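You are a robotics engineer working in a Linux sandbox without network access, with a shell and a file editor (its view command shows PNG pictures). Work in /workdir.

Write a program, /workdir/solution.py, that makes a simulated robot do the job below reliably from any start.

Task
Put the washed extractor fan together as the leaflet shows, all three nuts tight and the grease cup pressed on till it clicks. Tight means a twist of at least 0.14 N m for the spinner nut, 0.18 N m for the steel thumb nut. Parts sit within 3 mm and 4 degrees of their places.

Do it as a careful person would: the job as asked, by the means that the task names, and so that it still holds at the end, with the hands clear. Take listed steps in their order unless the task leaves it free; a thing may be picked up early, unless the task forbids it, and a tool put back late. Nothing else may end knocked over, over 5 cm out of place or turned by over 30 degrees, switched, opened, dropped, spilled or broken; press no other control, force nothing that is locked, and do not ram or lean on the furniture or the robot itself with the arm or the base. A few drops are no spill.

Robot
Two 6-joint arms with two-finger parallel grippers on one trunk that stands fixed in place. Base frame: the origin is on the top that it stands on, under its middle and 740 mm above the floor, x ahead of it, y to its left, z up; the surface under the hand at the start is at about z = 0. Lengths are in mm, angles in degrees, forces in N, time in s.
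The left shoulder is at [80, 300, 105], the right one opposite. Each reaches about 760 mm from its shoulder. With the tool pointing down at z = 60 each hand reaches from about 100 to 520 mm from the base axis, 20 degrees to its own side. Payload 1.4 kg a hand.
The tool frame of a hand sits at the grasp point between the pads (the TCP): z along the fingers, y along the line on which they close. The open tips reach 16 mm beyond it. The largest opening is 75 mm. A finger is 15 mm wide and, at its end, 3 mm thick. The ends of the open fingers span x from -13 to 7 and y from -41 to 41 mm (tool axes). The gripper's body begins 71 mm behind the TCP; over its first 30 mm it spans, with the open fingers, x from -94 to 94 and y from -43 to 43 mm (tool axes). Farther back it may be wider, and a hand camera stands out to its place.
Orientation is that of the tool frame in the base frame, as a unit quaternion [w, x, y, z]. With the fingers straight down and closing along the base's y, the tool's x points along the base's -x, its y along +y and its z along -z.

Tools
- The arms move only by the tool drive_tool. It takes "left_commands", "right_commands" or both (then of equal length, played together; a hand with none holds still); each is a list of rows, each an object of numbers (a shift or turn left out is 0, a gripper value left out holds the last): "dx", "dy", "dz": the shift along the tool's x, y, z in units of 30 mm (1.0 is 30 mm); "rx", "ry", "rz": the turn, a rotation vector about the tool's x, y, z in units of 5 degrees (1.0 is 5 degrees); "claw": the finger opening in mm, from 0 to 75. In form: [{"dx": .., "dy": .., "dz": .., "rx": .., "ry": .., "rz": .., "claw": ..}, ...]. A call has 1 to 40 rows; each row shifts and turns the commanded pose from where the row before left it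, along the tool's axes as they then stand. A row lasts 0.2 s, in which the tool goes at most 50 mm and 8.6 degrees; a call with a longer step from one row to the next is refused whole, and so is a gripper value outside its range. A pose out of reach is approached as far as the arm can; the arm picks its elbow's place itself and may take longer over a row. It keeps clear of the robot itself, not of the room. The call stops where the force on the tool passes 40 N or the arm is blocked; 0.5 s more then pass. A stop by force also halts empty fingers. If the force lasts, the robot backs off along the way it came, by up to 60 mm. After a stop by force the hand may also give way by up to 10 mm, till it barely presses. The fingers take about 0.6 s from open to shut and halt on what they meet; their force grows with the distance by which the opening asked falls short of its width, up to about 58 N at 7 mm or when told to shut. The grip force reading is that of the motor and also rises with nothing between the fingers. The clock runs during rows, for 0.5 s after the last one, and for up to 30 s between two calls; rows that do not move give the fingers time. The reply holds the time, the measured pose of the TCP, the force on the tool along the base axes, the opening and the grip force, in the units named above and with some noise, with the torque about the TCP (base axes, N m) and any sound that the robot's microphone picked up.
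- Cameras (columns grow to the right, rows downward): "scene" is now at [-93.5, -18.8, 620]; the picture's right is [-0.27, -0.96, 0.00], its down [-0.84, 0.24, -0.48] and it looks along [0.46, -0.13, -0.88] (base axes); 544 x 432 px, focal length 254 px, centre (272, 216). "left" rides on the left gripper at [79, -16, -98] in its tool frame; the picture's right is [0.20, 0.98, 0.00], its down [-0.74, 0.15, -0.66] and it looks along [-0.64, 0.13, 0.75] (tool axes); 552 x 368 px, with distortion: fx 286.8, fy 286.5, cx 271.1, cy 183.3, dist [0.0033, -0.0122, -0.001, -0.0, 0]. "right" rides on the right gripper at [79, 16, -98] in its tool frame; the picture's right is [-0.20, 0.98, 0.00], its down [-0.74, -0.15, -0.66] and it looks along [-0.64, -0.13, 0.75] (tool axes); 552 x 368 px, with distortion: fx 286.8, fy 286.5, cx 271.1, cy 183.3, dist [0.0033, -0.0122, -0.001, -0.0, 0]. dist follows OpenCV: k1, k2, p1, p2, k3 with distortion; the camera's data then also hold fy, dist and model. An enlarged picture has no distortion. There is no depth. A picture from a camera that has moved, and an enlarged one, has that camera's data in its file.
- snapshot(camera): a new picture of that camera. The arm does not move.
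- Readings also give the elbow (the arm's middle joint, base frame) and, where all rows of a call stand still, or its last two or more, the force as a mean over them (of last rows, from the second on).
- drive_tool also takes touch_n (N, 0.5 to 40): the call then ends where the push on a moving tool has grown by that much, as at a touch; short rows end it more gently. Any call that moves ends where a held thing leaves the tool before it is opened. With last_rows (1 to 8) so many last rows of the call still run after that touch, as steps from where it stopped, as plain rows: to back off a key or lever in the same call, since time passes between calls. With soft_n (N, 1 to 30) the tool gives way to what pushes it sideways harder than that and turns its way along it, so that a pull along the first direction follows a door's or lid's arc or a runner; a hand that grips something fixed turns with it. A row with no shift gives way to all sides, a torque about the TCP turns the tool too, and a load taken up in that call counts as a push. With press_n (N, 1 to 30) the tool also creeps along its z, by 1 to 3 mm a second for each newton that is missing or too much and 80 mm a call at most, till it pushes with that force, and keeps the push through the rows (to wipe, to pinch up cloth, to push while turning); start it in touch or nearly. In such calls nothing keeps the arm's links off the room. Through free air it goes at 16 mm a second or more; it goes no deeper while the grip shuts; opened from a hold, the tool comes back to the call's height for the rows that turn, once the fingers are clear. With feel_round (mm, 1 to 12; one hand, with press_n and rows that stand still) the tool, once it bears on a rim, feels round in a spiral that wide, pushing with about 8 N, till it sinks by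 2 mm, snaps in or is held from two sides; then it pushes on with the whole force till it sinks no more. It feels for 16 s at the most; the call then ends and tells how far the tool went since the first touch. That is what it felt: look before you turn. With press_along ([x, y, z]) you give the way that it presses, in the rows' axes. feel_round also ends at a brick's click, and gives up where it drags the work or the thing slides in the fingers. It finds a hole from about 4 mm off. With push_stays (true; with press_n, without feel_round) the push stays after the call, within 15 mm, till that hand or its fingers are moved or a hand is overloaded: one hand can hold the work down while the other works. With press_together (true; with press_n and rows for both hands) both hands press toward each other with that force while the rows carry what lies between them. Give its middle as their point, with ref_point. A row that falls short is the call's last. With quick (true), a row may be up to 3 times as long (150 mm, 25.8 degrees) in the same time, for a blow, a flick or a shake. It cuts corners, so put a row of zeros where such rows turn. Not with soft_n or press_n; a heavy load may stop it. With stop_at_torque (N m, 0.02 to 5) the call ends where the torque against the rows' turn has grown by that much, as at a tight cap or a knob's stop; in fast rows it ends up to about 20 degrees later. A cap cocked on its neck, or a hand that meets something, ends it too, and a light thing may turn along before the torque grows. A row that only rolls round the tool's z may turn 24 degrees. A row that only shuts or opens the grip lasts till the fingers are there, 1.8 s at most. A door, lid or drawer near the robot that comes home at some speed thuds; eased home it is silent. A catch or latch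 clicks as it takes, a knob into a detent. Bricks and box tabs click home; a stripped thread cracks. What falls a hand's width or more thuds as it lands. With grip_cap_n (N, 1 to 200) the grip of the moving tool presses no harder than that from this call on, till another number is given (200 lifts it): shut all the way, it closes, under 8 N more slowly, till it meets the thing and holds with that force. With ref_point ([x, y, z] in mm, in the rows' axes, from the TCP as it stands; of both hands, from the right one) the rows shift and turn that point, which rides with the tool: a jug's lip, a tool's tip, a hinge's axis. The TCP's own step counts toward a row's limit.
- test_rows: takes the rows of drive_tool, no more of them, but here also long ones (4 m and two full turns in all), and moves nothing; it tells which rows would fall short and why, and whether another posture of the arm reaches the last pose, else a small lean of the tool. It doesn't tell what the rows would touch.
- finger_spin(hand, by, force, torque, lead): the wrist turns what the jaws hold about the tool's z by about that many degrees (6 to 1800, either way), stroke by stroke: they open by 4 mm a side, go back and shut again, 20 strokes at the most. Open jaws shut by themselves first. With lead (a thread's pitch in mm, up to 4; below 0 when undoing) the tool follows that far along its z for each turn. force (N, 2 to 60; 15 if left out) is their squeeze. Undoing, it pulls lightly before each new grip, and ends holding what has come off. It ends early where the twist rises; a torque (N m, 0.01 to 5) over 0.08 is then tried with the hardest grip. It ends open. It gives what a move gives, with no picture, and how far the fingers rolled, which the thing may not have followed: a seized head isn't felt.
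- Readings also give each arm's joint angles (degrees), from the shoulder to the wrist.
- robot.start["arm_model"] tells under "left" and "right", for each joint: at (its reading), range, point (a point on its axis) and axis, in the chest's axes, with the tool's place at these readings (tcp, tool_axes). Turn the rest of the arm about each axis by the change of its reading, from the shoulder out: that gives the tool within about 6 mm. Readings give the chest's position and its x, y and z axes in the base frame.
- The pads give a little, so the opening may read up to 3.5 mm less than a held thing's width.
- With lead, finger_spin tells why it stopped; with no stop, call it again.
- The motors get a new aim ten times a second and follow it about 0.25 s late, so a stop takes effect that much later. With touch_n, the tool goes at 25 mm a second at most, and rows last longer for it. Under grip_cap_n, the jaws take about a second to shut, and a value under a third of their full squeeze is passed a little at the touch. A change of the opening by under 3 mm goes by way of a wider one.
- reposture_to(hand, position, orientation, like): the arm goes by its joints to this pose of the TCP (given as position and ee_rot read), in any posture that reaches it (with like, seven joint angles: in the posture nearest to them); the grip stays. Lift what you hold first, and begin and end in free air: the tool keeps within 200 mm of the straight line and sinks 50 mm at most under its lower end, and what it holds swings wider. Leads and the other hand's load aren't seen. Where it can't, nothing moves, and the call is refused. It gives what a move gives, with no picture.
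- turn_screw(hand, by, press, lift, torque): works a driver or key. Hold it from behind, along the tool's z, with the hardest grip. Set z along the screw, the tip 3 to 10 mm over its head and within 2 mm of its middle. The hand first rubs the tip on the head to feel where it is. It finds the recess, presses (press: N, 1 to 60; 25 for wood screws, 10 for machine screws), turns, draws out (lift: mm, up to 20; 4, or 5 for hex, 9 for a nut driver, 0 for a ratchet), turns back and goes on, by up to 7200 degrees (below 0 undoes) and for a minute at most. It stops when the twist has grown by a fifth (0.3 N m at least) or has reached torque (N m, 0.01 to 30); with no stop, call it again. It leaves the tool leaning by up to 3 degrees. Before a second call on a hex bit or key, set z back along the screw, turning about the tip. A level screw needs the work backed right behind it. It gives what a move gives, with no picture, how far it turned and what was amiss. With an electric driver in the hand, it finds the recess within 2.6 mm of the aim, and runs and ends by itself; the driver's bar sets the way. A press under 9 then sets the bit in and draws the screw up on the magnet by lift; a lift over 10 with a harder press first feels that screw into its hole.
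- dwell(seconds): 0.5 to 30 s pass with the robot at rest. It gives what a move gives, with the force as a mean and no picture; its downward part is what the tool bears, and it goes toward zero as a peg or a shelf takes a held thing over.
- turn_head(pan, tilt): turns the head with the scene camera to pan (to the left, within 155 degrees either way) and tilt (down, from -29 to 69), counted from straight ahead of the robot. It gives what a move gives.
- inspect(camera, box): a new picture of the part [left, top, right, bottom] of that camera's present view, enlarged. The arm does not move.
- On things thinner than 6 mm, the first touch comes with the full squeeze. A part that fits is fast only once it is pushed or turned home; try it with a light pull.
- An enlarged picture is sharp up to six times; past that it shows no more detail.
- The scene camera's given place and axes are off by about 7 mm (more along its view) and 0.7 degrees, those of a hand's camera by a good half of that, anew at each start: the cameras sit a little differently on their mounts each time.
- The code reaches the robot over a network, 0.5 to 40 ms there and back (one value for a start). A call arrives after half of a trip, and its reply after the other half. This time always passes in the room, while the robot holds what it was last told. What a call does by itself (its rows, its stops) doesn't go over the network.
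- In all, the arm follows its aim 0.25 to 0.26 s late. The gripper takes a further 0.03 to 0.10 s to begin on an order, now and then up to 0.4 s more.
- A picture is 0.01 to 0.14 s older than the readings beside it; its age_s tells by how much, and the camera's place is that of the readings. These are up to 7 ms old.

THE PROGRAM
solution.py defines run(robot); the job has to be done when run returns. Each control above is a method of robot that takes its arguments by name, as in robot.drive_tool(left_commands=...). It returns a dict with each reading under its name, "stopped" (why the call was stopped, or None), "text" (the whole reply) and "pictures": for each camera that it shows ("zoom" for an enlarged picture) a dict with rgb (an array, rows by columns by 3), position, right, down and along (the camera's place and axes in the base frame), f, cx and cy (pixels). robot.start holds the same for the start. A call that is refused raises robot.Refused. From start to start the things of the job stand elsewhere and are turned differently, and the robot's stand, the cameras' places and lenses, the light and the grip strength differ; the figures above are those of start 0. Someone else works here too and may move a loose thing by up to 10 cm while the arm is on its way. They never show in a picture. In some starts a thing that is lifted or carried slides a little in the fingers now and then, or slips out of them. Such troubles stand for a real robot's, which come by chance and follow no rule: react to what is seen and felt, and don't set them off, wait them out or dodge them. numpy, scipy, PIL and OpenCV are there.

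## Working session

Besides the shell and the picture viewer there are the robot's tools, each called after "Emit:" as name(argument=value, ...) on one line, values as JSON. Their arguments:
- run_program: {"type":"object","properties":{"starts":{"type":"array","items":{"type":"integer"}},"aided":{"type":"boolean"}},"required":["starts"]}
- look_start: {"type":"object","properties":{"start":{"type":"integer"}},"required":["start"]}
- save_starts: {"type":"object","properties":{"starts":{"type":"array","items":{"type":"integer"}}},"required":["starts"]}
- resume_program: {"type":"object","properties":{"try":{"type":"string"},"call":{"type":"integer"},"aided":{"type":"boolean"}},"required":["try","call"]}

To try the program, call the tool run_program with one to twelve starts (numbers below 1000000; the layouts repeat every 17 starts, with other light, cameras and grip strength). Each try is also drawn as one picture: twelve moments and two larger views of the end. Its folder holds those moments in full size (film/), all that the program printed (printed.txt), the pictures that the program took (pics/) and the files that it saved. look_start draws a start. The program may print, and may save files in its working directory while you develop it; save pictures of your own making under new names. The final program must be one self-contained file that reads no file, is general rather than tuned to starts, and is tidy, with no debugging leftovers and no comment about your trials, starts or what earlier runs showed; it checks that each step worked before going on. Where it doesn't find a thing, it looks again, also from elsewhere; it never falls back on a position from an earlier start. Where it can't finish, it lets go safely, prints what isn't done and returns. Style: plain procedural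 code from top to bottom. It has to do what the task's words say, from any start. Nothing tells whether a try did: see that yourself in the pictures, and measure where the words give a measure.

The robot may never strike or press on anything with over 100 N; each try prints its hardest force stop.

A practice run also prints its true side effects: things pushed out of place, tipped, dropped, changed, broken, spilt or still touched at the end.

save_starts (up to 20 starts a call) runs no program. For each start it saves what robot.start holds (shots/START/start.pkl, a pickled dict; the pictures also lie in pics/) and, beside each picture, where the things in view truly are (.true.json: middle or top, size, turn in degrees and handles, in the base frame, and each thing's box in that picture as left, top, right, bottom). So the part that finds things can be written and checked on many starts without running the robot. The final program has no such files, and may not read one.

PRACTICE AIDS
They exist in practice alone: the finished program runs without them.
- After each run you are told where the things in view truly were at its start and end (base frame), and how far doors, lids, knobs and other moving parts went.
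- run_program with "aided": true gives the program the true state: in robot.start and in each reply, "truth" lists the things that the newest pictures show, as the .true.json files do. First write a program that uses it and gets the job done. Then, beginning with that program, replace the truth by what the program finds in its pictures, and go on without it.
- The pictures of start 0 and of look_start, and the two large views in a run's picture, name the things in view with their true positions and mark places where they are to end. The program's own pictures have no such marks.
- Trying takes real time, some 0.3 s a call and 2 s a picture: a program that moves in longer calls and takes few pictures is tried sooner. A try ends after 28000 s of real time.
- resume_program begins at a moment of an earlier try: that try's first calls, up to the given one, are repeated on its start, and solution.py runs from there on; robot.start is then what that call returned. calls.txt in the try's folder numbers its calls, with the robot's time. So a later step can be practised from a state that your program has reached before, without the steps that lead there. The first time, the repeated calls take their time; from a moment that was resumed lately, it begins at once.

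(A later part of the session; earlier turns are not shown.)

```bash
cd /workdir/runs/004_start1 && ls . pics film && cut -c1-420 log.txt | tail -4 && cat calls.txt | head -5
mkdir -p /workdir/tools && cat > /workdir/tools/mont.py <<'EOF'
import sys
from PIL import Image, ImageDraw
def mont(files, out, cols=2, w=None):
    ims=[Image.open(f).convert('RGB') if isinstance(f,str) else Image.fromarray(f) for f in files]
    if w: ims=[i.resize((w,int(i.height*w/i.width)),Image.LANCZOS) for i in ims]
    W=max(i.width for i in ims); H=max(i.height for i in ims)
    rows=(len(ims)+cols-1)//cols
    M=Image.new('RGB',(W*cols,H*rows))
    for k,i in enumerate(ims):
        M.paste(i,((k%cols)*W,(k//cols)*H))
        if isinstance(files[k],str):
            p=files[k].split('/')
            ImageDraw.Draw(M).text(((k%cols)*W+3,(k//cols)*H+3),(p[-3] if len(p)>2 else '')+' '+p[-1],fill=(255,0,0))
    M.save(out)
if __name__=='__main__':
    mont(sys.argv[4:], sys.argv[1], int(sys.argv[2]), int(sys.argv[3]) or None)
EOF
```

```text
.:
calls.txt
film
film.png
log.txt
pics
printed.txt
solution.py

film:
00_0s.png
01_0s.png
02_0s.png
03_0s.png
04_0s.png
05_0s.png
06_0s.png
07_0s.png
08_0s.png
09_1s.png
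10_1s.png
11_1s.png

pics:
000_left.json
000_left.png
000_right.json
000_right.png
000_scene.json
000_scene.png
001_scene.json
001_scene.png
002_zoom.json
002_zoom.png
003_zoom.json
003_zoom.png
004_zoom.json
004_zoom.png
005_zoom.json
005_zoom.png
006_zoom.json
006_zoom.png
007_zoom.json
007_zoom.png
008_zoom.json
008_zoom.png
009_zoom.json
009_zoom.png
010_zoom.json
010_zoom.png
011_zoom.json
011_zoom.png
012_zoom.json
012_zoom.png
013_zoom.json
013_zoom.png
014_zoom.json
014_zoom.png
015_zoom.json
015_zoom.png
{'position': array([-84. ,  12.8, 628.2]), 'right': array([ 0.1657, -0.9862,  0.    ]), 'down': array([-0.806 , -0.1354, -0.5763]), 'along': array([ 0.5683,  0.0955, -0.8172]), 'f': 1803.9, 'cx': 494.8, 'cy': 708.8, 'age_s': 0.115, 'rgb': (432, 544, 3)}
{'position': array([-84. ,  12.8, 628.2]), 'right': array([ 0.1657, -0.9862,  0.    ]), 'down': array([-0.806 , -0.1354, -0.5763]), 'along': array([ 0.5683,  0.0955, -0.8172]), 'f': 1803.9, 'cx': -18.2, 'cy': 1046.2, 'age_s': 0.099, 'rgb': (432, 544, 3)}
{'position': array([-84. ,  12.8, 628.2]), 'right': array([ 0.1657, -0.9862,  0.    ]), 'down': array([-0.806 , -0.1354, -0.5763]), 'along': array([ 0.5683,  0.0955, -0.8172]), 'f': 1803.9, 'cx': -18.2, 'cy': 708.8, 'age_s': 0.106, 'rgb': (432, 544, 3)}
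6.75 times; it has an f, cx and cy of its own dict_keys(['stopped', 'text', '6.75 times; it has an f, cx and cy of its own', 'truth', 'pictures']) dict_keys(['zoom'])
1 0.0 s snapshot
2 0.1 s inspect
3 0.1 s inspect
4 0.2 s inspect
5 0.2 s inspect
```

```bash
cd /workdir/runs/004_start1/pics && python3 /workdir/tools/mont.py /tmp/a.png 2 0 012_zoom.png 014_zoom.png 013_zoom.png 015_zoom.png && python3 /workdir/tools/mont.py /tmp/b.png 3 0 00[236789]_zoom.png 010_zoom.png 011_zoom.png
```

```text
(no output)
```

View /tmp/a.png

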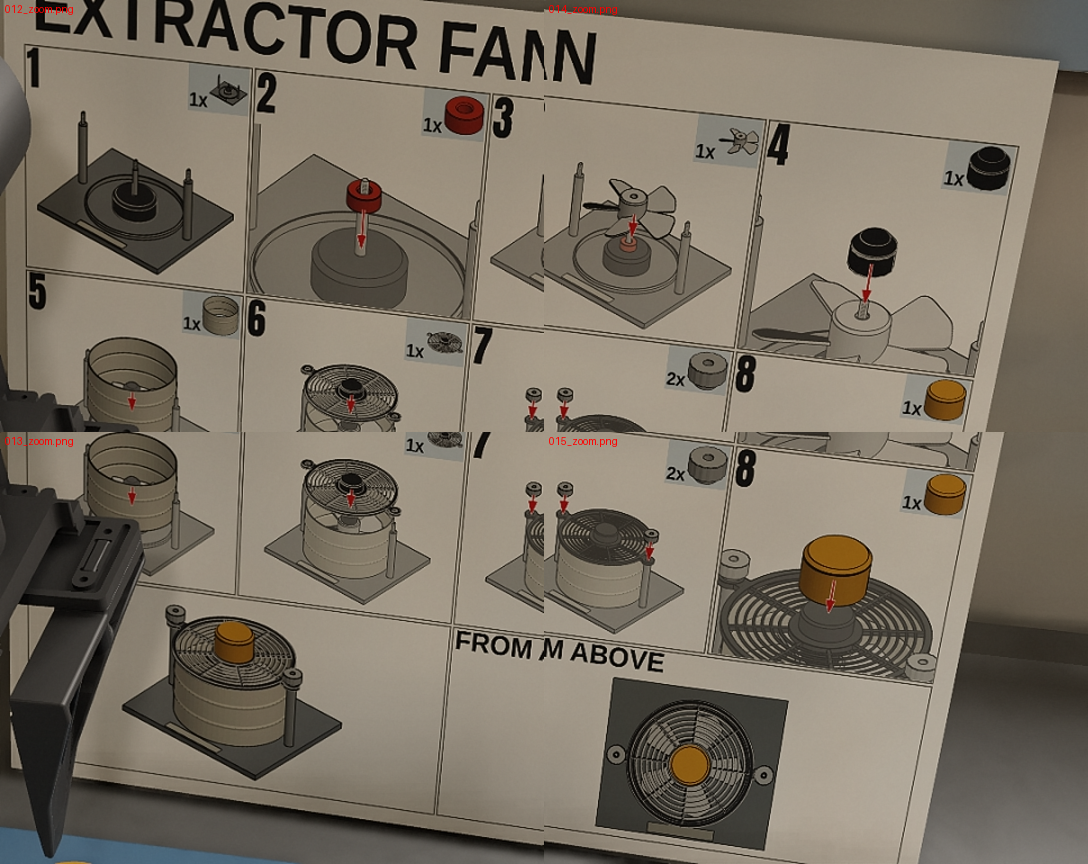

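View /tmp/b.png

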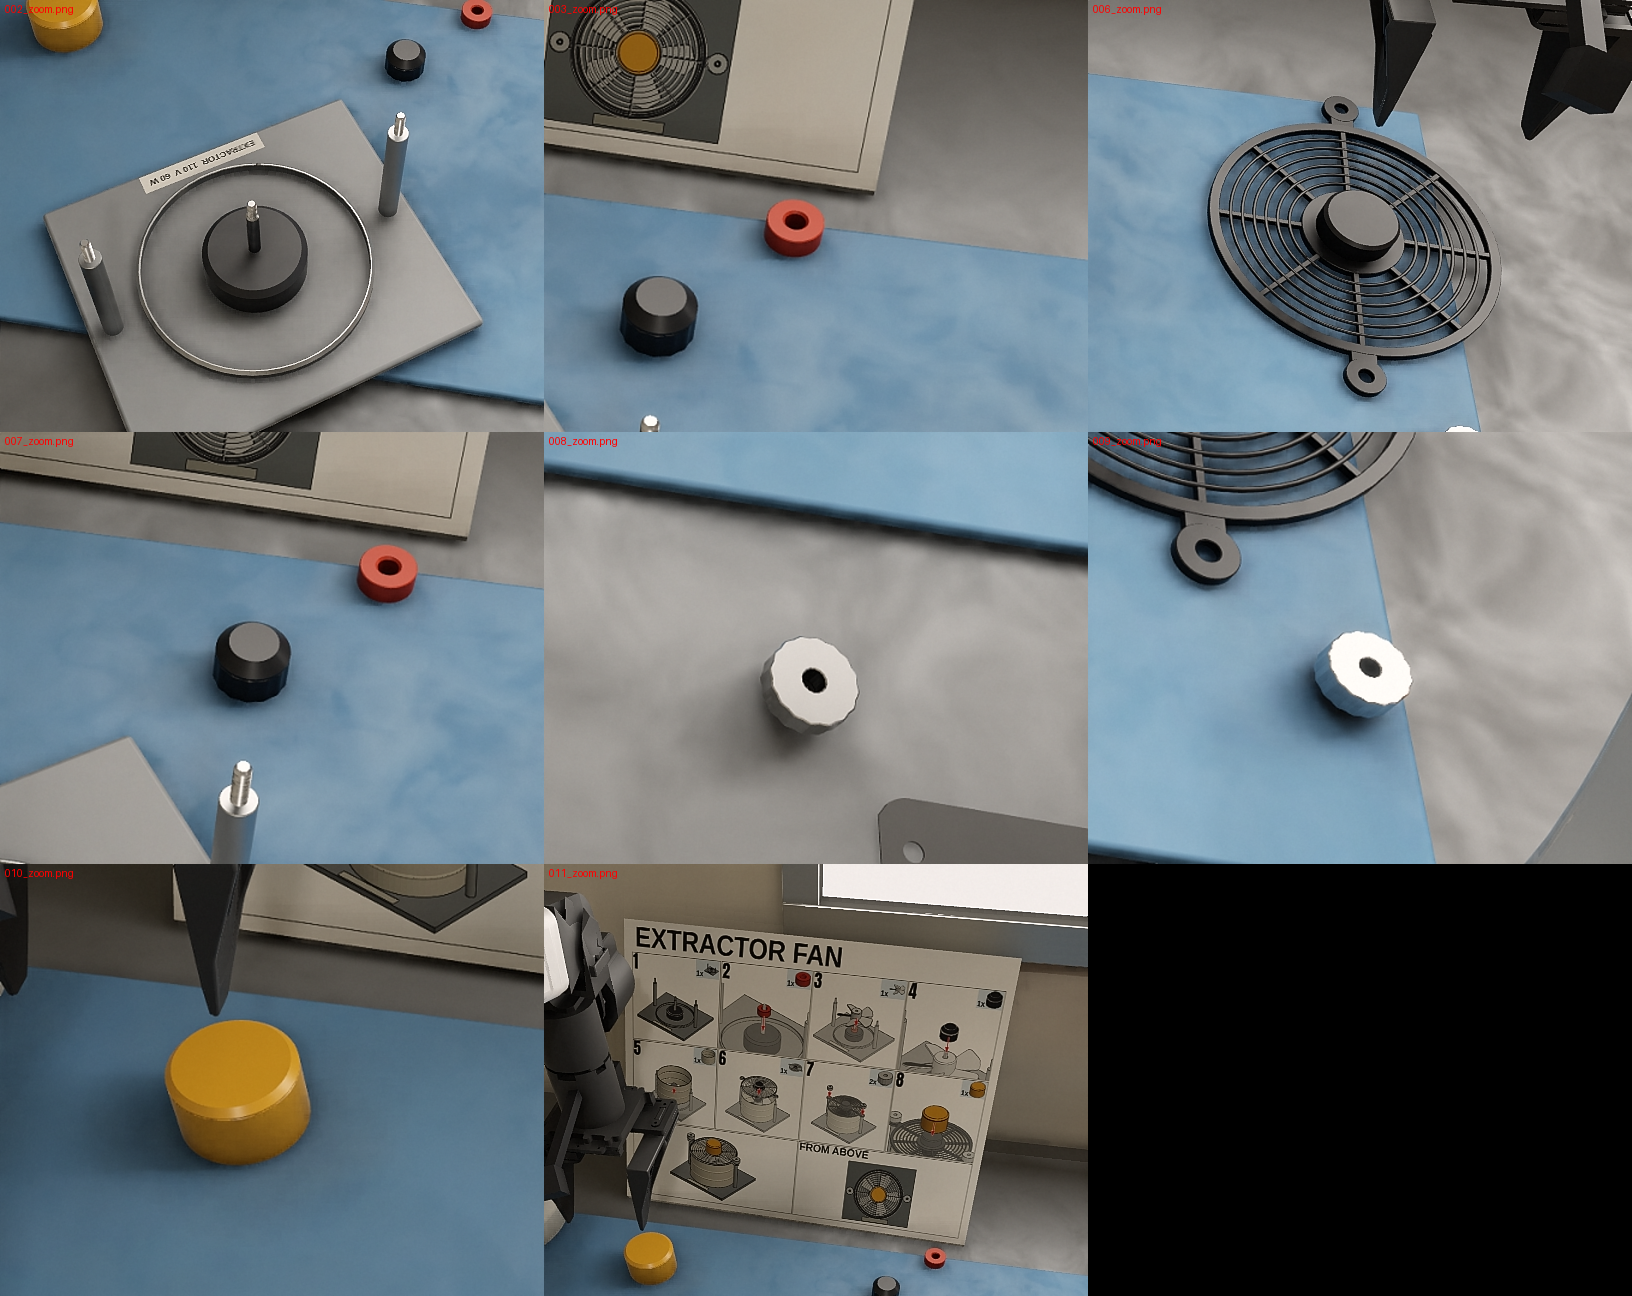

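```bash
cd /workdir && python3 tools/mont.py /tmp/a.png 4 480 shots/{0,2,3,4,5,6,7,8,9,10,11,12,13,14,15,16}/pics/000_scene.png; python3 - <<'EOF'
import pickle, json
for s in range(17):
    d=pickle.load(open(f'/workdir/shots/{s}/start.pkl','rb'))
    p=d['pictures']
    tl=[(t['name'],t['tilt']) for t in json.load(open(f'/workdir/shots/{s}/pics/000_scene.true.json'))['things'] if t.get('tilt')]
    print(s, d['head pan, tilt'], p['scene']['position'], p['scene']['f'], p['scene']['rgb'].shape[:2], p['left']['f'], p['left']['cx'], p['right']['f'], d['arm_model']['left']['point'][0], tl)
EOF
```

```text
0 [-15.8, 61.3] [-93.5 -18.8 620. ] 253.5 (432, 544) 286.8 271.1 286.8 [60.0, 300.0, -40.9] []
1 [9.5, 54.8] [-84.   12.8 628.2] 267.2 (432, 544) 286.8 271.1 286.8 [60.0, 300.0, -40.9] []
2 [17.0, 53.5] [-84.9  23.  629.9] 223.5 (432, 544) 286.8 271.1 286.8 [60.0, 300.0, -40.9] []
3 [11.4, 55.5] [-85.3  15.1 627.2] 234.9 (432, 544) 286.8 271.1 286.8 [60.0, 300.0, -40.9] [('fan motor plate', 2)]
4 [11.6, 55.3] [-85.2  15.3 627.5] 229.3 (432, 544) 286.8 271.1 286.8 [60.0, 300.0, -40.9] [('fan cowl', 4)]
5 [26.6, 60.3] [-97.   31.6 621.2] 238.7 (432, 544) 286.8 271.1 286.8 [60.0, 300.0, -40.9] []
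6 [-8.2, 53.6] [-82.4 -11.1 629.8] 218.1 (432, 544) 286.8 271.1 286.8 [60.0, 300.0, -40.9] [('fan cowl', 4)]
7 [5.4, 53.7] [-82.1   7.5 629.7] 253.9 (432, 544) 286.8 271.1 286.8 [60.0, 300.0, -40.9] [('fan cowl', 5)]
8 [8.9, 56.7] [-86.1  11.6 625.7] 240.4 (432, 544) 286.8 271.1 286.8 [60.0, 300.0, -40.9] []
9 [25.5, 53.0] [-88.7  34.  630.5] 217.2 (432, 544) 286.8 271.1 286.8 [60.0, 300.0, -40.9] [('fan wheel', 9), ('fan cowl', 4)]
10 [19.6, 60.2] [-93.6  23.6 621.2] 265.2 (432, 544) 286.8 271.1 286.8 [60.0, 300.0, -40.9] []
11 [3.0, 54.5] [-82.8   4.1 628.5] 271.2 (432, 544) 286.8 271.1 286.8 [60.0, 300.0, -40.9] [('fan cowl', 4), ('spinner nut', 29)]
12 [18.1, 56.6] [-88.8  23.3 625.8] 270.2 (432, 544) 286.8 271.1 286.8 [60.0, 300.0, -40.9] []
13 [-13.0, 57.1] [-87.5 -16.7 625.2] 233.7 (432, 544) 286.8 271.1 286.8 [60.0, 300.0, -40.9] [('shaft spacer', 26), ('fan cowl', 5)]
14 [-14.0, 53.8] [-84.2 -18.9 629.5] 262.5 (432, 544) 286.8 271.1 286.8 [60.0, 300.0, -40.9] [('fan cowl', 5)]
15 [6.2, 55.3] [-84.    8.2 627.5] 205.9 (432, 544) 286.8 271.1 286.8 [60.0, 300.0, -40.9] [('fan cowl', 5), ('steel thumb nut', 46), ('steel thumb nut', 46)]
16 [13.9, 55.3] [-85.7  18.4 627.5] 227.2 (432, 544) 286.8 271.1 286.8 [60.0, 300.0, -40.9] []
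```

View /tmp/a.png

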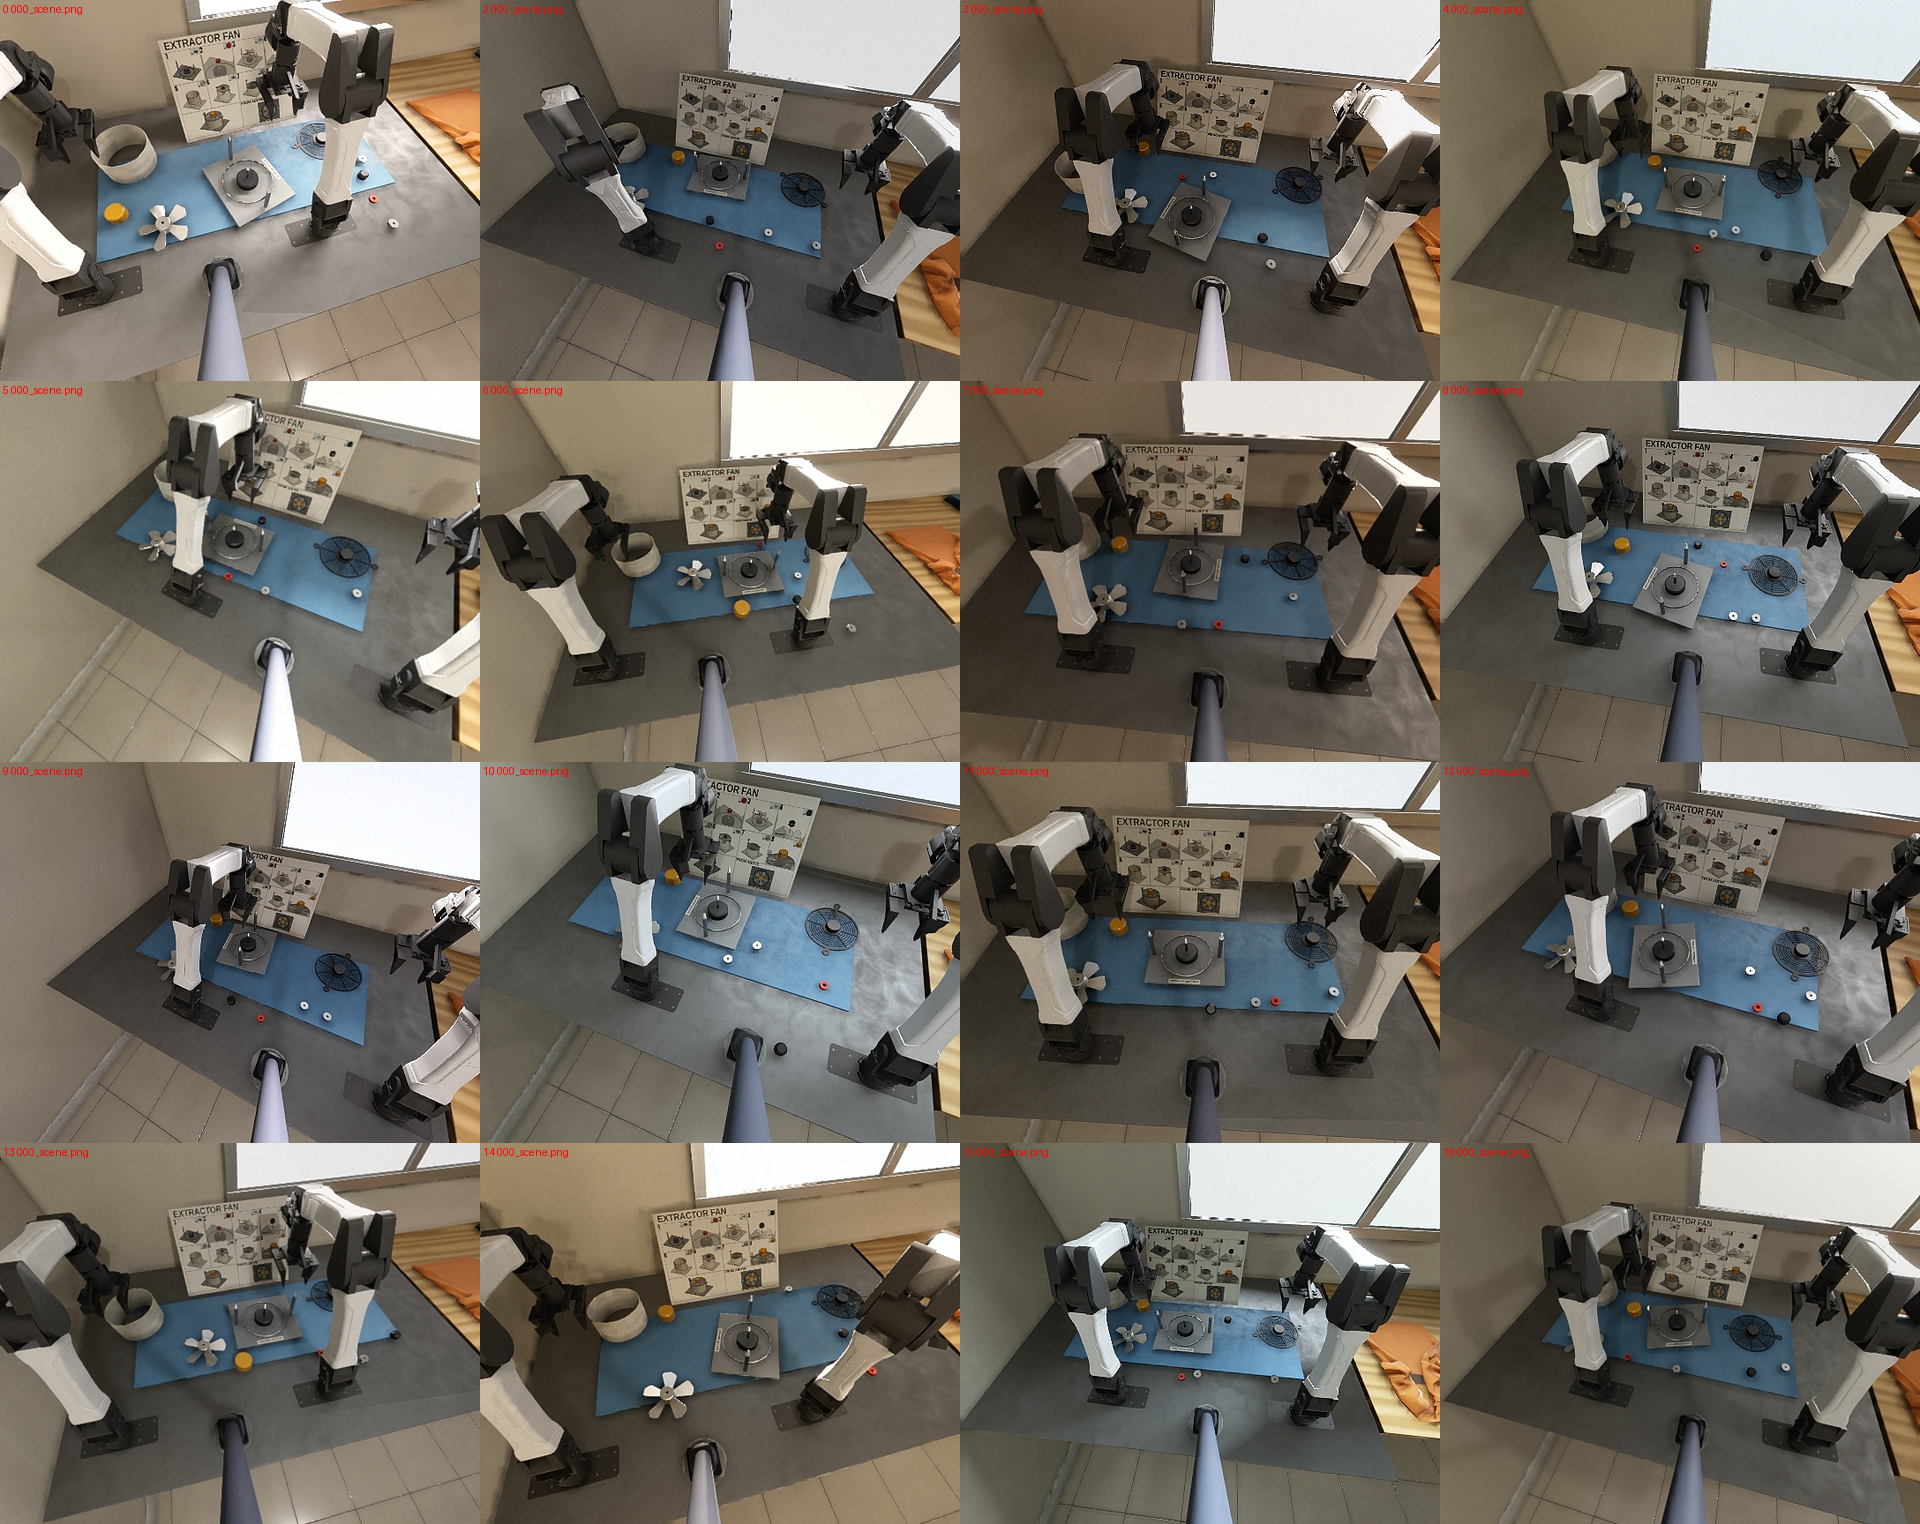

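View /workdir/runs/004_start1/film.png

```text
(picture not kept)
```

```bash
cd /workdir
cat > solution.py <<'EOF'
import numpy as np, time, pickle, os
from scipy.spatial.transform import Rotation as Rot
def run(robot):
    log = open('log.txt','w')
    print(os.getcwd(), file=log)
    def call(name, **k):
        t=time.time()
        try:
            r=getattr(robot,name)(**k)
        except robot.Refused as e:
            print(name,'REFUSED',e,file=log); return None
        print(name, round(time.time()-t,2), r.get('time_s'), list(r.get('pictures',{}).keys()), r['stopped'], r.get('left_position'), r.get('left_ee_rot'), r.get('left_joint angles'), r.get('left_wrist_force'), r.get('left_grip_width'), file=log, flush=True)
        return r
    r=call('drive_tool', left_commands=[{}]*2)
    print(r['text'], type(r['pictures']), file=log)
    r=call('drive_tool', left_commands=[{'dz':0}]*2)
    for i in range(3): r=call('drive_tool', left_commands=[{'dz':-1/30}])
    for i in range(3): r=call('drive_tool', left_commands=[{'dz':-3/30}])
    for i in range(4): r=call('drive_tool', left_commands=[{'dz':3/30}])
    for i in range(4): r=call('drive_tool', left_commands=[{'dy':-2/30}])
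    for i in range(4): r=call('drive_tool', left_commands=[{'dy':2/30}])
    for i in range(4): r=call('drive_tool', left_commands=[{'dx':2/30}])
    for i in range(4): r=call('drive_tool', left_commands=[{'dx':-2/30}])
    r=call('drive_tool', left_commands=[{'dx':1}]*3)
    r=call('dwell', seconds=1)
    r=call('drive_tool', left_commands=[{'dx':-1}]*3)
    r=call('dwell', seconds=1)
    r=call('test_rows', left_commands=[{'dz':-1}]*4)
    print(r['text'], file=log)
    r=call('drive_tool', left_commands=[{'dz':-1}]*4)
    print(r['text'], file=log)
    r=call('drive_tool', left_commands=[{'dz':1}]*1)
    r=call('reposture_to', hand='left', position=[300,300,150], orientation=[0,0,1,0])
    print(r['text'], file=log)
    r=call('snapshot', camera='left')
    r=call('inspect', camera='left', box=[150,100,400,250])
    print({k:(v if k!='rgb' else v.shape) for k,v in r['pictures']['zoom'].items()}, file=log)
    r=call('inspect', camera='left', box=[0,0,552,368])
    print({k:(v if k!='rgb' else v.shape) for k,v in r['pictures']['zoom'].items()}, file=log)
    r=call('inspect', camera='left', box=[100,-100,400,100])
    if r: print({k:(v if k!='rgb' else v.shape) for k,v in r['pictures']['zoom'].items()}, file=log)
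    r=call('turn_head', pan=40, tilt=50)
    r=call('turn_head', pan=100, tilt=40)
    r=call('snapshot', camera='scene')
    r=call('turn_head', pan=-80, tilt=40)
    r=call('snapshot', camera='scene')
    log.close()
EOF
```

```text
(no output)
```

Emit:
run_program(starts=[4], aided=true)

```text
start 4: the program ran to its end; ended at 34 s after 45 calls; force stops 0; side effects: none; picture: runs/005_start4/film.png
truly, at the start (base frame, mm): fan motor plate middle [348.0, 58.0, 68.0], turned -90.0 degrees; shaft spacer middle [141.0, 12.0, 5.0], turned -167.0 degrees; fan wheel middle [226.0, 293.0, 24.0], turned 69.0 degrees; fan cowl middle [474.0, 492.0, 50.0], turned 143.0 degrees; wire guard middle [489.0, -267.0, 18.0], turned 172.0 degrees; spinner nut middle [158.0, -200.0, 10.0], turned 18.0 degrees; steel thumb nut middle [193.0, -33.0, 16.0], turned 163.0 degrees; steel thumb nut middle [219.0, -103.0, 16.0], turned -13.0 degrees; grease cup middle [457.0, 232.0, 24.0], turned -95.0 degrees; blue prep board middle [348.0, 58.0, 4.0], turned -90.0 degrees; fan leaflet middle [627.0, 59.0, 133.0], turned -90.0 degrees
truly, at the end (base frame, mm): fan motor plate middle [348.0, 58.0, 68.0], turned -90.0 degrees; fan wheel middle [226.0, 293.0, 24.0], turned 69.0 degrees; fan cowl middle [474.0, 492.0, 50.0], turned 143.0 degrees; wire guard middle [489.0, -267.0, 18.0], turned 172.0 degrees; spinner nut middle [158.0, -200.0, 10.0], turned 18.0 degrees; steel thumb nut middle [219.0, -103.0, 16.0], turned -13.0 degrees; grease cup middle [457.0, 232.0, 24.0], turned -95.0 degrees; blue prep board middle [348.0, 58.0, 4.0], turned -90.0 degrees; fan leaflet middle [627.0, 59.0, 133.0], turned -90.0 degrees
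```

```bash
cd /workdir/runs/005_start4 && grep -v -E '^(right_|chest|head)' log.txt; ls pics
```

```text
/workdir/runs/005_start4
drive_tool 0.42 0.9 [] None [397.6, 294.7, 114.3] [-0.002, 0.001, 1.0, -0.004] [0.6, 24.8, 0.0, 76.8, 78.7, 89.5, 0.5] [0.2, 0.6, -0.5] 74.9
time_s: 0.9
left_position: [397.6, 294.7, 114.3]
left_ee_rot: [-0.002, 0.001, 1.0, -0.004]
left_wrist_force: [0.2, 0.6, -0.5]
left_mean force: [0.05, -0.05, 0.02]
left_wrist_torque: [-0.03, 0.01, 0.03]
left_grip_width: 74.9
left_grasp_force: 0.0
left_joint angles: [0.6, 24.8, 0.0, 76.8, 78.7, 89.5, 0.5]
left_elbow: [191.0, 299.0, 345.0]
left joints allow a turn about the tool's z of: [120.0, -120.0]
drive_tool 0.39 1.8 [] None [397.6, 294.7, 114.3] [-0.002, 0.001, 1.0, -0.004] [0.6, 24.8, 0.0, 76.8, 78.7, 89.5, 0.5] [0.3, 0.7, -0.7] 74.9
drive_tool 0.32 2.5 [] None [397.4, 294.5, 114.4] [-0.003, 0.001, 1.0, -0.004] [0.6, 24.8, 0.0, 76.8, 78.7, 89.5, 0.5] [0.2, 0.4, -0.5] 74.9
drive_tool 0.33 3.3 [] None [397.3, 294.1, 114.5] [-0.004, 0.002, 1.0, -0.004] [0.7, 24.8, 0.0, 76.7, 78.8, 89.5, 0.5] [-0.5, 0.9, -1.1] 74.9
drive_tool 0.32 4.0 [] None [397.3, 294.4, 114.4] [-0.003, 0.001, 1.0, -0.004] [0.6, 24.8, 0.0, 76.7, 78.8, 89.5, 0.5] [-1.0, 0.3, -1.0] 74.9
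drive_tool 0.35 4.7 [] None [396.9, 295.2, 117.8] [-0.003, 0.001, 1.0, -0.004] [0.5, 24.8, 0.0, 76.0, 79.6, 89.5, 0.5] [-1.0, -0.6, -1.8] 74.9
drive_tool 0.32 5.4 [] None [397.5, 295.0, 122.3] [-0.001, 0.001, 1.0, -0.004] [0.6, 24.8, 0.0, 74.9, 80.4, 89.5, 0.5] [-1.3, 0.2, -1.8] 74.9
drive_tool 0.51 6.1 [] None [396.9, 294.7, 125.2] [-0.002, 0.001, 1.0, -0.004] [0.6, 24.7, 0.0, 74.4, 81.1, 89.5, 0.5] [-0.8, -0.2, -0.3] 74.9
drive_tool 0.34 6.8 [] None [397.6, 294.3, 124.8] [-0.001, 0.001, 1.0, -0.004] [0.6, 24.8, 0.0, 74.4, 81.0, 89.5, 0.5] [0.4, 0.1, 0.0] 74.9
drive_tool 0.34 7.5 [] None [398.3, 294.9, 122.5] [0.001, 0.001, 1.0, -0.004] [0.6, 24.8, 0.0, 74.9, 80.3, 89.5, 0.5] [1.2, -0.5, 0.3] 74.9
drive_tool 0.33 8.2 [] None [397.6, 294.5, 119.2] [-0.002, 0.001, 1.0, -0.004] [0.6, 24.8, 0.0, 75.6, 79.8, 89.5, 0.5] [0.3, 0.9, 1.0] 74.9
drive_tool 0.33 8.9 [] None [398.3, 294.9, 116.2] [-0.001, 0.001, 1.0, -0.004] [0.6, 24.8, 0.0, 76.3, 79.0, 89.5, 0.5] [0.4, -0.3, 1.6] 74.9
drive_tool 0.33 9.6 [] None [398.1, 293.8, 115.9] [-0.001, 0.002, 1.0, -0.004] [0.8, 24.8, 0.0, 76.3, 79.0, 89.5, 0.6] [0.4, 0.5, 0.7] 74.9
drive_tool 0.34 10.3 [] None [398.4, 292.2, 116.0] [-0.001, 0.001, 1.0, -0.004] [0.9, 24.8, 0.0, 76.4, 79.0, 89.5, 0.9] [1.4, 0.2, 1.2] 74.9
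drive_tool 0.35 11.0 [] None [398.3, 290.8, 115.9] [-0.001, 0.001, 1.0, -0.004] [1.2, 24.8, 0.0, 76.4, 78.9, 89.5, 1.1] [0.1, 0.0, 0.0] 74.9
drive_tool 0.53 11.7 [] None [398.0, 289.1, 116.0] [-0.001, 0.001, 1.0, -0.004] [1.4, 24.8, 0.0, 76.4, 78.9, 89.5, 1.3] [0.1, 0.6, 1.6] 74.9
drive_tool 0.33 12.4 [] None [398.0, 289.5, 115.9] [-0.001, 0.001, 1.0, -0.004] [1.4, 24.8, 0.0, 76.4, 79.0, 89.5, 1.3] [-0.1, -0.3, 0.6] 74.9
drive_tool 0.33 13.1 [] None [398.3, 290.3, 115.7] [-0.001, 0.0, 1.0, -0.004] [1.3, 24.8, 0.0, 76.4, 78.9, 89.5, 1.2] [-0.3, 0.8, -0.4] 74.9
drive_tool 0.36 13.8 [] None [398.0, 291.2, 115.7] [-0.001, 0.0, 1.0, -0.004] [1.1, 24.8, 0.0, 76.4, 78.9, 89.5, 1.1] [0.2, -0.2, 0.7] 74.9
drive_tool 0.38 14.7 [] None [398.1, 293.5, 115.3] [-0.002, 0.0, 1.0, -0.004] [0.8, 24.8, 0.0, 76.5, 78.9, 89.5, 0.8] [-0.3, -0.5, -0.6] 74.9
drive_tool 0.33 15.4 [] None [396.8, 293.4, 113.7] [-0.005, 0.0, 1.0, -0.004] [0.8, 24.8, 0.0, 76.9, 78.8, 89.5, 0.8] [1.6, -0.2, 1.2] 74.9
drive_tool 0.33 16.1 [] None [394.7, 293.9, 111.9] [-0.008, 0.0, 1.0, -0.005] [0.7, 24.7, 0.0, 77.5, 78.7, 89.5, 0.7] [1.7, -1.2, 1.0] 74.9
drive_tool 0.54 16.8 [] None [392.9, 294.0, 112.2] [-0.008, 0.0, 1.0, -0.005] [0.7, 24.2, 0.0, 78.2, 78.5, 89.5, 0.7] [1.6, -0.6, 0.0] 74.9
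drive_tool 0.34 17.5 [] None [390.4, 293.7, 112.3] [-0.008, 0.0, 1.0, -0.005] [0.7, 23.7, 0.0, 78.9, 78.3, 89.5, 0.7] [1.4, 0.1, 0.0] 74.9
drive_tool 0.32 18.2 [] None [390.3, 293.9, 112.0] [-0.009, 0.0, 1.0, -0.005] [0.7, 23.7, 0.0, 79.0, 78.3, 89.5, 0.7] [-0.4, -0.1, -0.9] 74.9
drive_tool 0.33 18.9 [] None [391.9, 293.9, 113.3] [-0.005, 0.0, 1.0, -0.004] [0.7, 23.8, 0.0, 78.5, 78.3, 89.5, 0.7] [-1.7, -0.6, -0.2] 74.9
drive_tool 0.32 19.6 [] None [393.8, 294.2, 114.8] [-0.001, 0.0, 1.0, -0.004] [0.7, 23.8, 0.0, 78.1, 78.3, 89.5, 0.7] [-2.3, 0.8, -0.2] 74.9
drive_tool 0.33 20.3 [] None [396.6, 293.9, 114.7] [0.0, 0.0, 1.0, -0.004] [0.7, 24.2, 0.0, 77.4, 78.3, 89.5, 0.7] [-1.1, 0.5, -0.8] 74.9
drive_tool 0.53 21.4 [] None [309.5, 295.2, 112.9] [-0.008, 0.0, 1.0, -0.004] [0.7, 5.5, 0.0, 101.7, 73.7, 89.5, 0.7] [1.0, -0.1, 0.5] 74.9
dwell 0.76 22.9 [] None [309.2, 295.5, 112.6] [-0.008, 0.0, 1.0, -0.004] [0.6, 5.5, 0.0, 101.8, 73.6, 89.5, 0.6] [1.1, -0.6, 0.5] 74.9
drive_tool 0.49 24.0 [] None [396.9, 295.1, 115.6] [0.002, 0.001, 1.0, -0.004] [0.6, 24.2, 0.0, 77.3, 78.3, 89.5, 0.5] [-1.7, 0.3, -0.2] 74.9
dwell 0.56 25.5 [] None [396.9, 295.4, 115.7] [0.002, 0.0, 1.0, -0.004] [0.5, 24.2, 0.0, 77.2, 78.3, 89.5, 0.5] [-2.2, -0.1, 0.0] 74.9
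test_rows 0.09 None [] None None None None None None
left hand would fall short: row 2, 3, 4 (row 2: joint 4 at its end (1 is at the shoulder); short by 22.0 mm and 0.0 degrees; no clear posture reaches the last pose from here; it does with the tool turned by [21.0, -21.0, 0.0] degrees about the base axes)
drive_tool 0.41 26.4 [] None [404.0, 294.9, 152.4] [0.016, 0.0, 1.0, -0.004] [0.5, 25.4, 0.0, 66.9, 86.0, 89.5, 0.5] [-2.7, -0.5, -1.5] 74.9
time_s: 26.4
left_position: [404.0, 294.9, 152.4]
left_ee_rot: [0.016, 0.0, 1.0, -0.004]
left_wrist_force: [-2.7, -0.5, -1.5]
left_wrist_torque: [-0.03, -0.07, 0.02]
left_grip_width: 74.9
left_grasp_force: 0.0
left_joint angles: [0.5, 25.4, 0.0, 66.9, 86.0, 89.5, 0.5]
left_elbow: [192.8, 299.1, 344.0]
left hand out of reach, approached as far as the arm can: row 2 (row 2: joint 4 at its end (1 is at the shoulder); short by 21.0 mm and 0.0 degrees)
left joints allow a turn about the tool's z of: [120.0, -120.0]
drive_tool 0.5 27.1 [] None [398.8, 295.3, 122.4] [-0.004, 0.0, 1.0, -0.004] [0.5, 25.5, 0.0, 73.9, 81.1, 89.5, 0.5] [2.3, 0.0, 1.7] 74.9
reposture_to 0.49 28.1 [] None [300.6, 298.6, 150.0] [-0.006, 0.001, 1.0, -0.002] [0.2, 3.5, 0.0, 95.4, 81.8, 89.8, 0.1] [1.2, -0.4, 0.2] 74.9
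time_s: 28.1
left_position: [300.6, 298.6, 150.0]
left_ee_rot: [-0.006, 0.001, 1.0, -0.002]
left_wrist_force: [1.2, -0.4, 0.2]
left_wrist_torque: [-0.03, 0.03, 0.0]
left_grip_width: 74.9
left_grasp_force: 0.0
left_joint angles: [0.2, 3.5, 0.0, 95.4, 81.8, 89.8, 0.1]
left_elbow: [96.1, 300.0, 369.0]
snapshot 0.44 None ['left'] None None None None None None
inspect 0.34 None ['zoom'] None None None None None None
{'position': array([222.4, 283. , 247.7]), 'right': array([-2.001e-01,  9.798e-01,  1.000e-04]), 'down': array([0.7475, 0.1526, 0.6465]), 'along': array([ 0.6335,  0.1295, -0.7629]), 'f': 633.0, 'cx': 267.3, 'cy': 204.1, 'age_s': 0.052, 'rgb': (372, 552, 3)}
inspect 0.34 None ['zoom'] None None None None None None
{'position': array([222.4, 283.1, 247.7]), 'right': array([-2.004e-01,  9.798e-01,  2.000e-04]), 'down': array([0.7475, 0.1527, 0.6465]), 'along': array([ 0.6334,  0.1297, -0.7629]), 'f': 280.8, 'cx': 270.7, 'cy': 184.6, 'age_s': 0.038, 'rgb': (372, 552, 3)}
inspect REFUSED -100 is not a number from 0 to 368
turn_head 0.6 29.5 [] None [300.6, 298.9, 149.9] [-0.006, 0.0, 1.0, -0.002] [0.1, 3.5, 0.0, 95.5, 81.8, 89.8, 0.1] [1.8, -0.9, 1.4] 74.9
turn_head 0.64 31.2 [] None [300.2, 298.9, 149.4] [-0.005, 0.0, 1.0, -0.002] [0.1, 3.4, 0.0, 95.7, 81.5, 89.8, 0.1] [1.4, 0.3, 0.1] 74.9
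snapshot 0.51 None ['scene'] None None None None None None
turn_head 1.19 34.3 [] None [300.1, 298.9, 149.4] [-0.005, 0.0, 1.0, -0.002] [0.1, 3.4, 0.0, 95.7, 81.5, 89.8, 0.1] [0.7, -0.8, -0.1] 74.9
snapshot 1.2 None ['scene'] None None None None None None
000_left.json
000_left.png
000_right.json
000_right.png
000_scene.json
000_scene.png
042_left.json
042_left.png
043_zoom.json
043_zoom.png
044_zoom.json
044_zoom.png
047_scene.json
047_scene.png
049_scene.json
049_scene.png
```

```bash
cd /workdir/runs/005_start4/pics && python3 /workdir/tools/mont.py /tmp/a.png 2 0 042_left.png 043_zoom.png 047_scene.png 049_scene.png; python3 - <<'EOF'
import pickle, json
for s in range(17):
    d=pickle.load(open(f'/workdir/shots/{s}/start.pkl','rb'))
    print(s, d['left_position'], d['left_joint angles'], d['right_position'], d['right_joint angles'])
EOF
```

```text
0 [396.1, 295.2, 122.0] [0.5, 24.8, 0.0, 75.0, 80.7, 89.6, 0.6] [394.9, -295.6, 125.2] [0.5, 25.4, 0.0, 73.6, 82.3, 89.6, 0.6]
1 [396.4, 295.7, 121.1] [0.5, 24.7, 0.0, 75.4, 80.3, 89.6, 0.5] [397.0, -295.6, 124.2] [0.5, 25.4, 0.0, 73.7, 81.7, 89.6, 0.6]
2 [198.5, 525.3, 129.7] [-51.1, 3.5, 0.0, 99.9, 76.2, 89.9, -51.0] [395.9, -295.8, 124.4] [0.5, 25.4, 0.0, 73.8, 82.0, 89.6, 0.5]
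3 [396.8, 295.0, 121.1] [0.5, 24.8, 0.0, 75.2, 80.3, 89.5, 0.6] [396.4, -295.5, 124.1] [0.5, 25.4, 0.0, 73.7, 81.9, 89.5, 0.4]
4 [397.5, 295.0, 114.3] [0.5, 24.8, 0.0, 76.8, 78.7, 89.5, 0.5] [397.0, -295.4, 124.4] [0.5, 25.5, 0.0, 73.6, 81.9, 89.6, 0.5]
5 [397.8, 294.8, 120.8] [0.6, 24.9, 0.0, 75.2, 80.2, 89.5, 0.5] [398.7, -295.8, 124.5] [0.5, 25.5, 0.0, 73.4, 81.6, 89.6, 0.5]
6 [395.8, 295.9, 120.8] [0.4, 24.8, 0.0, 75.4, 80.5, 89.7, 0.5] [396.3, -295.4, 124.4] [0.5, 25.5, 0.0, 73.7, 82.0, 89.6, 0.6]
7 [397.2, 295.3, 120.6] [0.5, 24.8, 0.0, 75.3, 80.2, 89.6, 0.6] [397.3, -295.8, 124.2] [0.5, 25.4, 0.0, 73.7, 81.7, 89.6, 0.4]
8 [397.2, 295.8, 121.4] [0.4, 24.8, 0.0, 75.1, 80.3, 89.5, 0.6] [395.9, -295.4, 125.0] [0.5, 25.4, 0.0, 73.6, 82.1, 89.6, 0.5]
9 [396.3, 295.6, 120.6] [0.5, 24.8, 0.0, 75.4, 80.4, 89.6, 0.6] [397.0, -295.7, 124.3] [0.5, 25.6, 0.0, 73.5, 82.0, 89.7, 0.6]
10 [396.0, 294.9, 120.7] [0.5, 24.7, 0.0, 75.4, 80.4, 89.5, 0.6] [398.3, -295.6, 124.1] [0.4, 25.5, 0.0, 73.6, 81.6, 89.5, 0.6]
11 [396.5, 295.7, 120.8] [0.5, 24.8, 0.0, 75.4, 80.3, 89.7, 0.6] [396.8, -295.6, 124.3] [0.5, 25.5, 0.0, 73.5, 81.9, 89.5, 0.4]
12 [397.0, 295.2, 127.2] [0.5, 24.9, 0.0, 73.7, 81.7, 89.5, 0.6] [398.5, -296.6, 128.7] [0.4, 26.0, 0.0, 71.9, 83.1, 89.5, -0.5]
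13 [397.0, 295.7, 122.8] [0.5, 24.9, 0.0, 74.7, 80.8, 89.6, 0.6] [397.2, -296.0, 124.4] [0.5, 25.5, 0.0, 73.6, 81.8, 89.6, -0.2]
14 [396.3, 295.5, 121.1] [0.5, 24.8, 0.0, 75.2, 80.5, 89.6, 0.6] [160.3, -541.8, 123.9] [-58.8, 1.8, 0.0, 103.1, 74.8, 90.7, -58.6]
15 [396.2, 295.9, 120.9] [0.4, 24.8, 0.0, 75.3, 80.4, 89.7, 0.6] [397.7, -295.7, 124.1] [0.5, 25.5, 0.0, 73.6, 81.7, 89.6, 0.6]
16 [395.5, 295.5, 121.6] [0.5, 24.8, 0.0, 75.2, 80.7, 89.6, 0.5] [396.7, -295.5, 124.3] [0.5, 25.4, 0.0, 73.7, 81.8, 89.6, 0.6]
```

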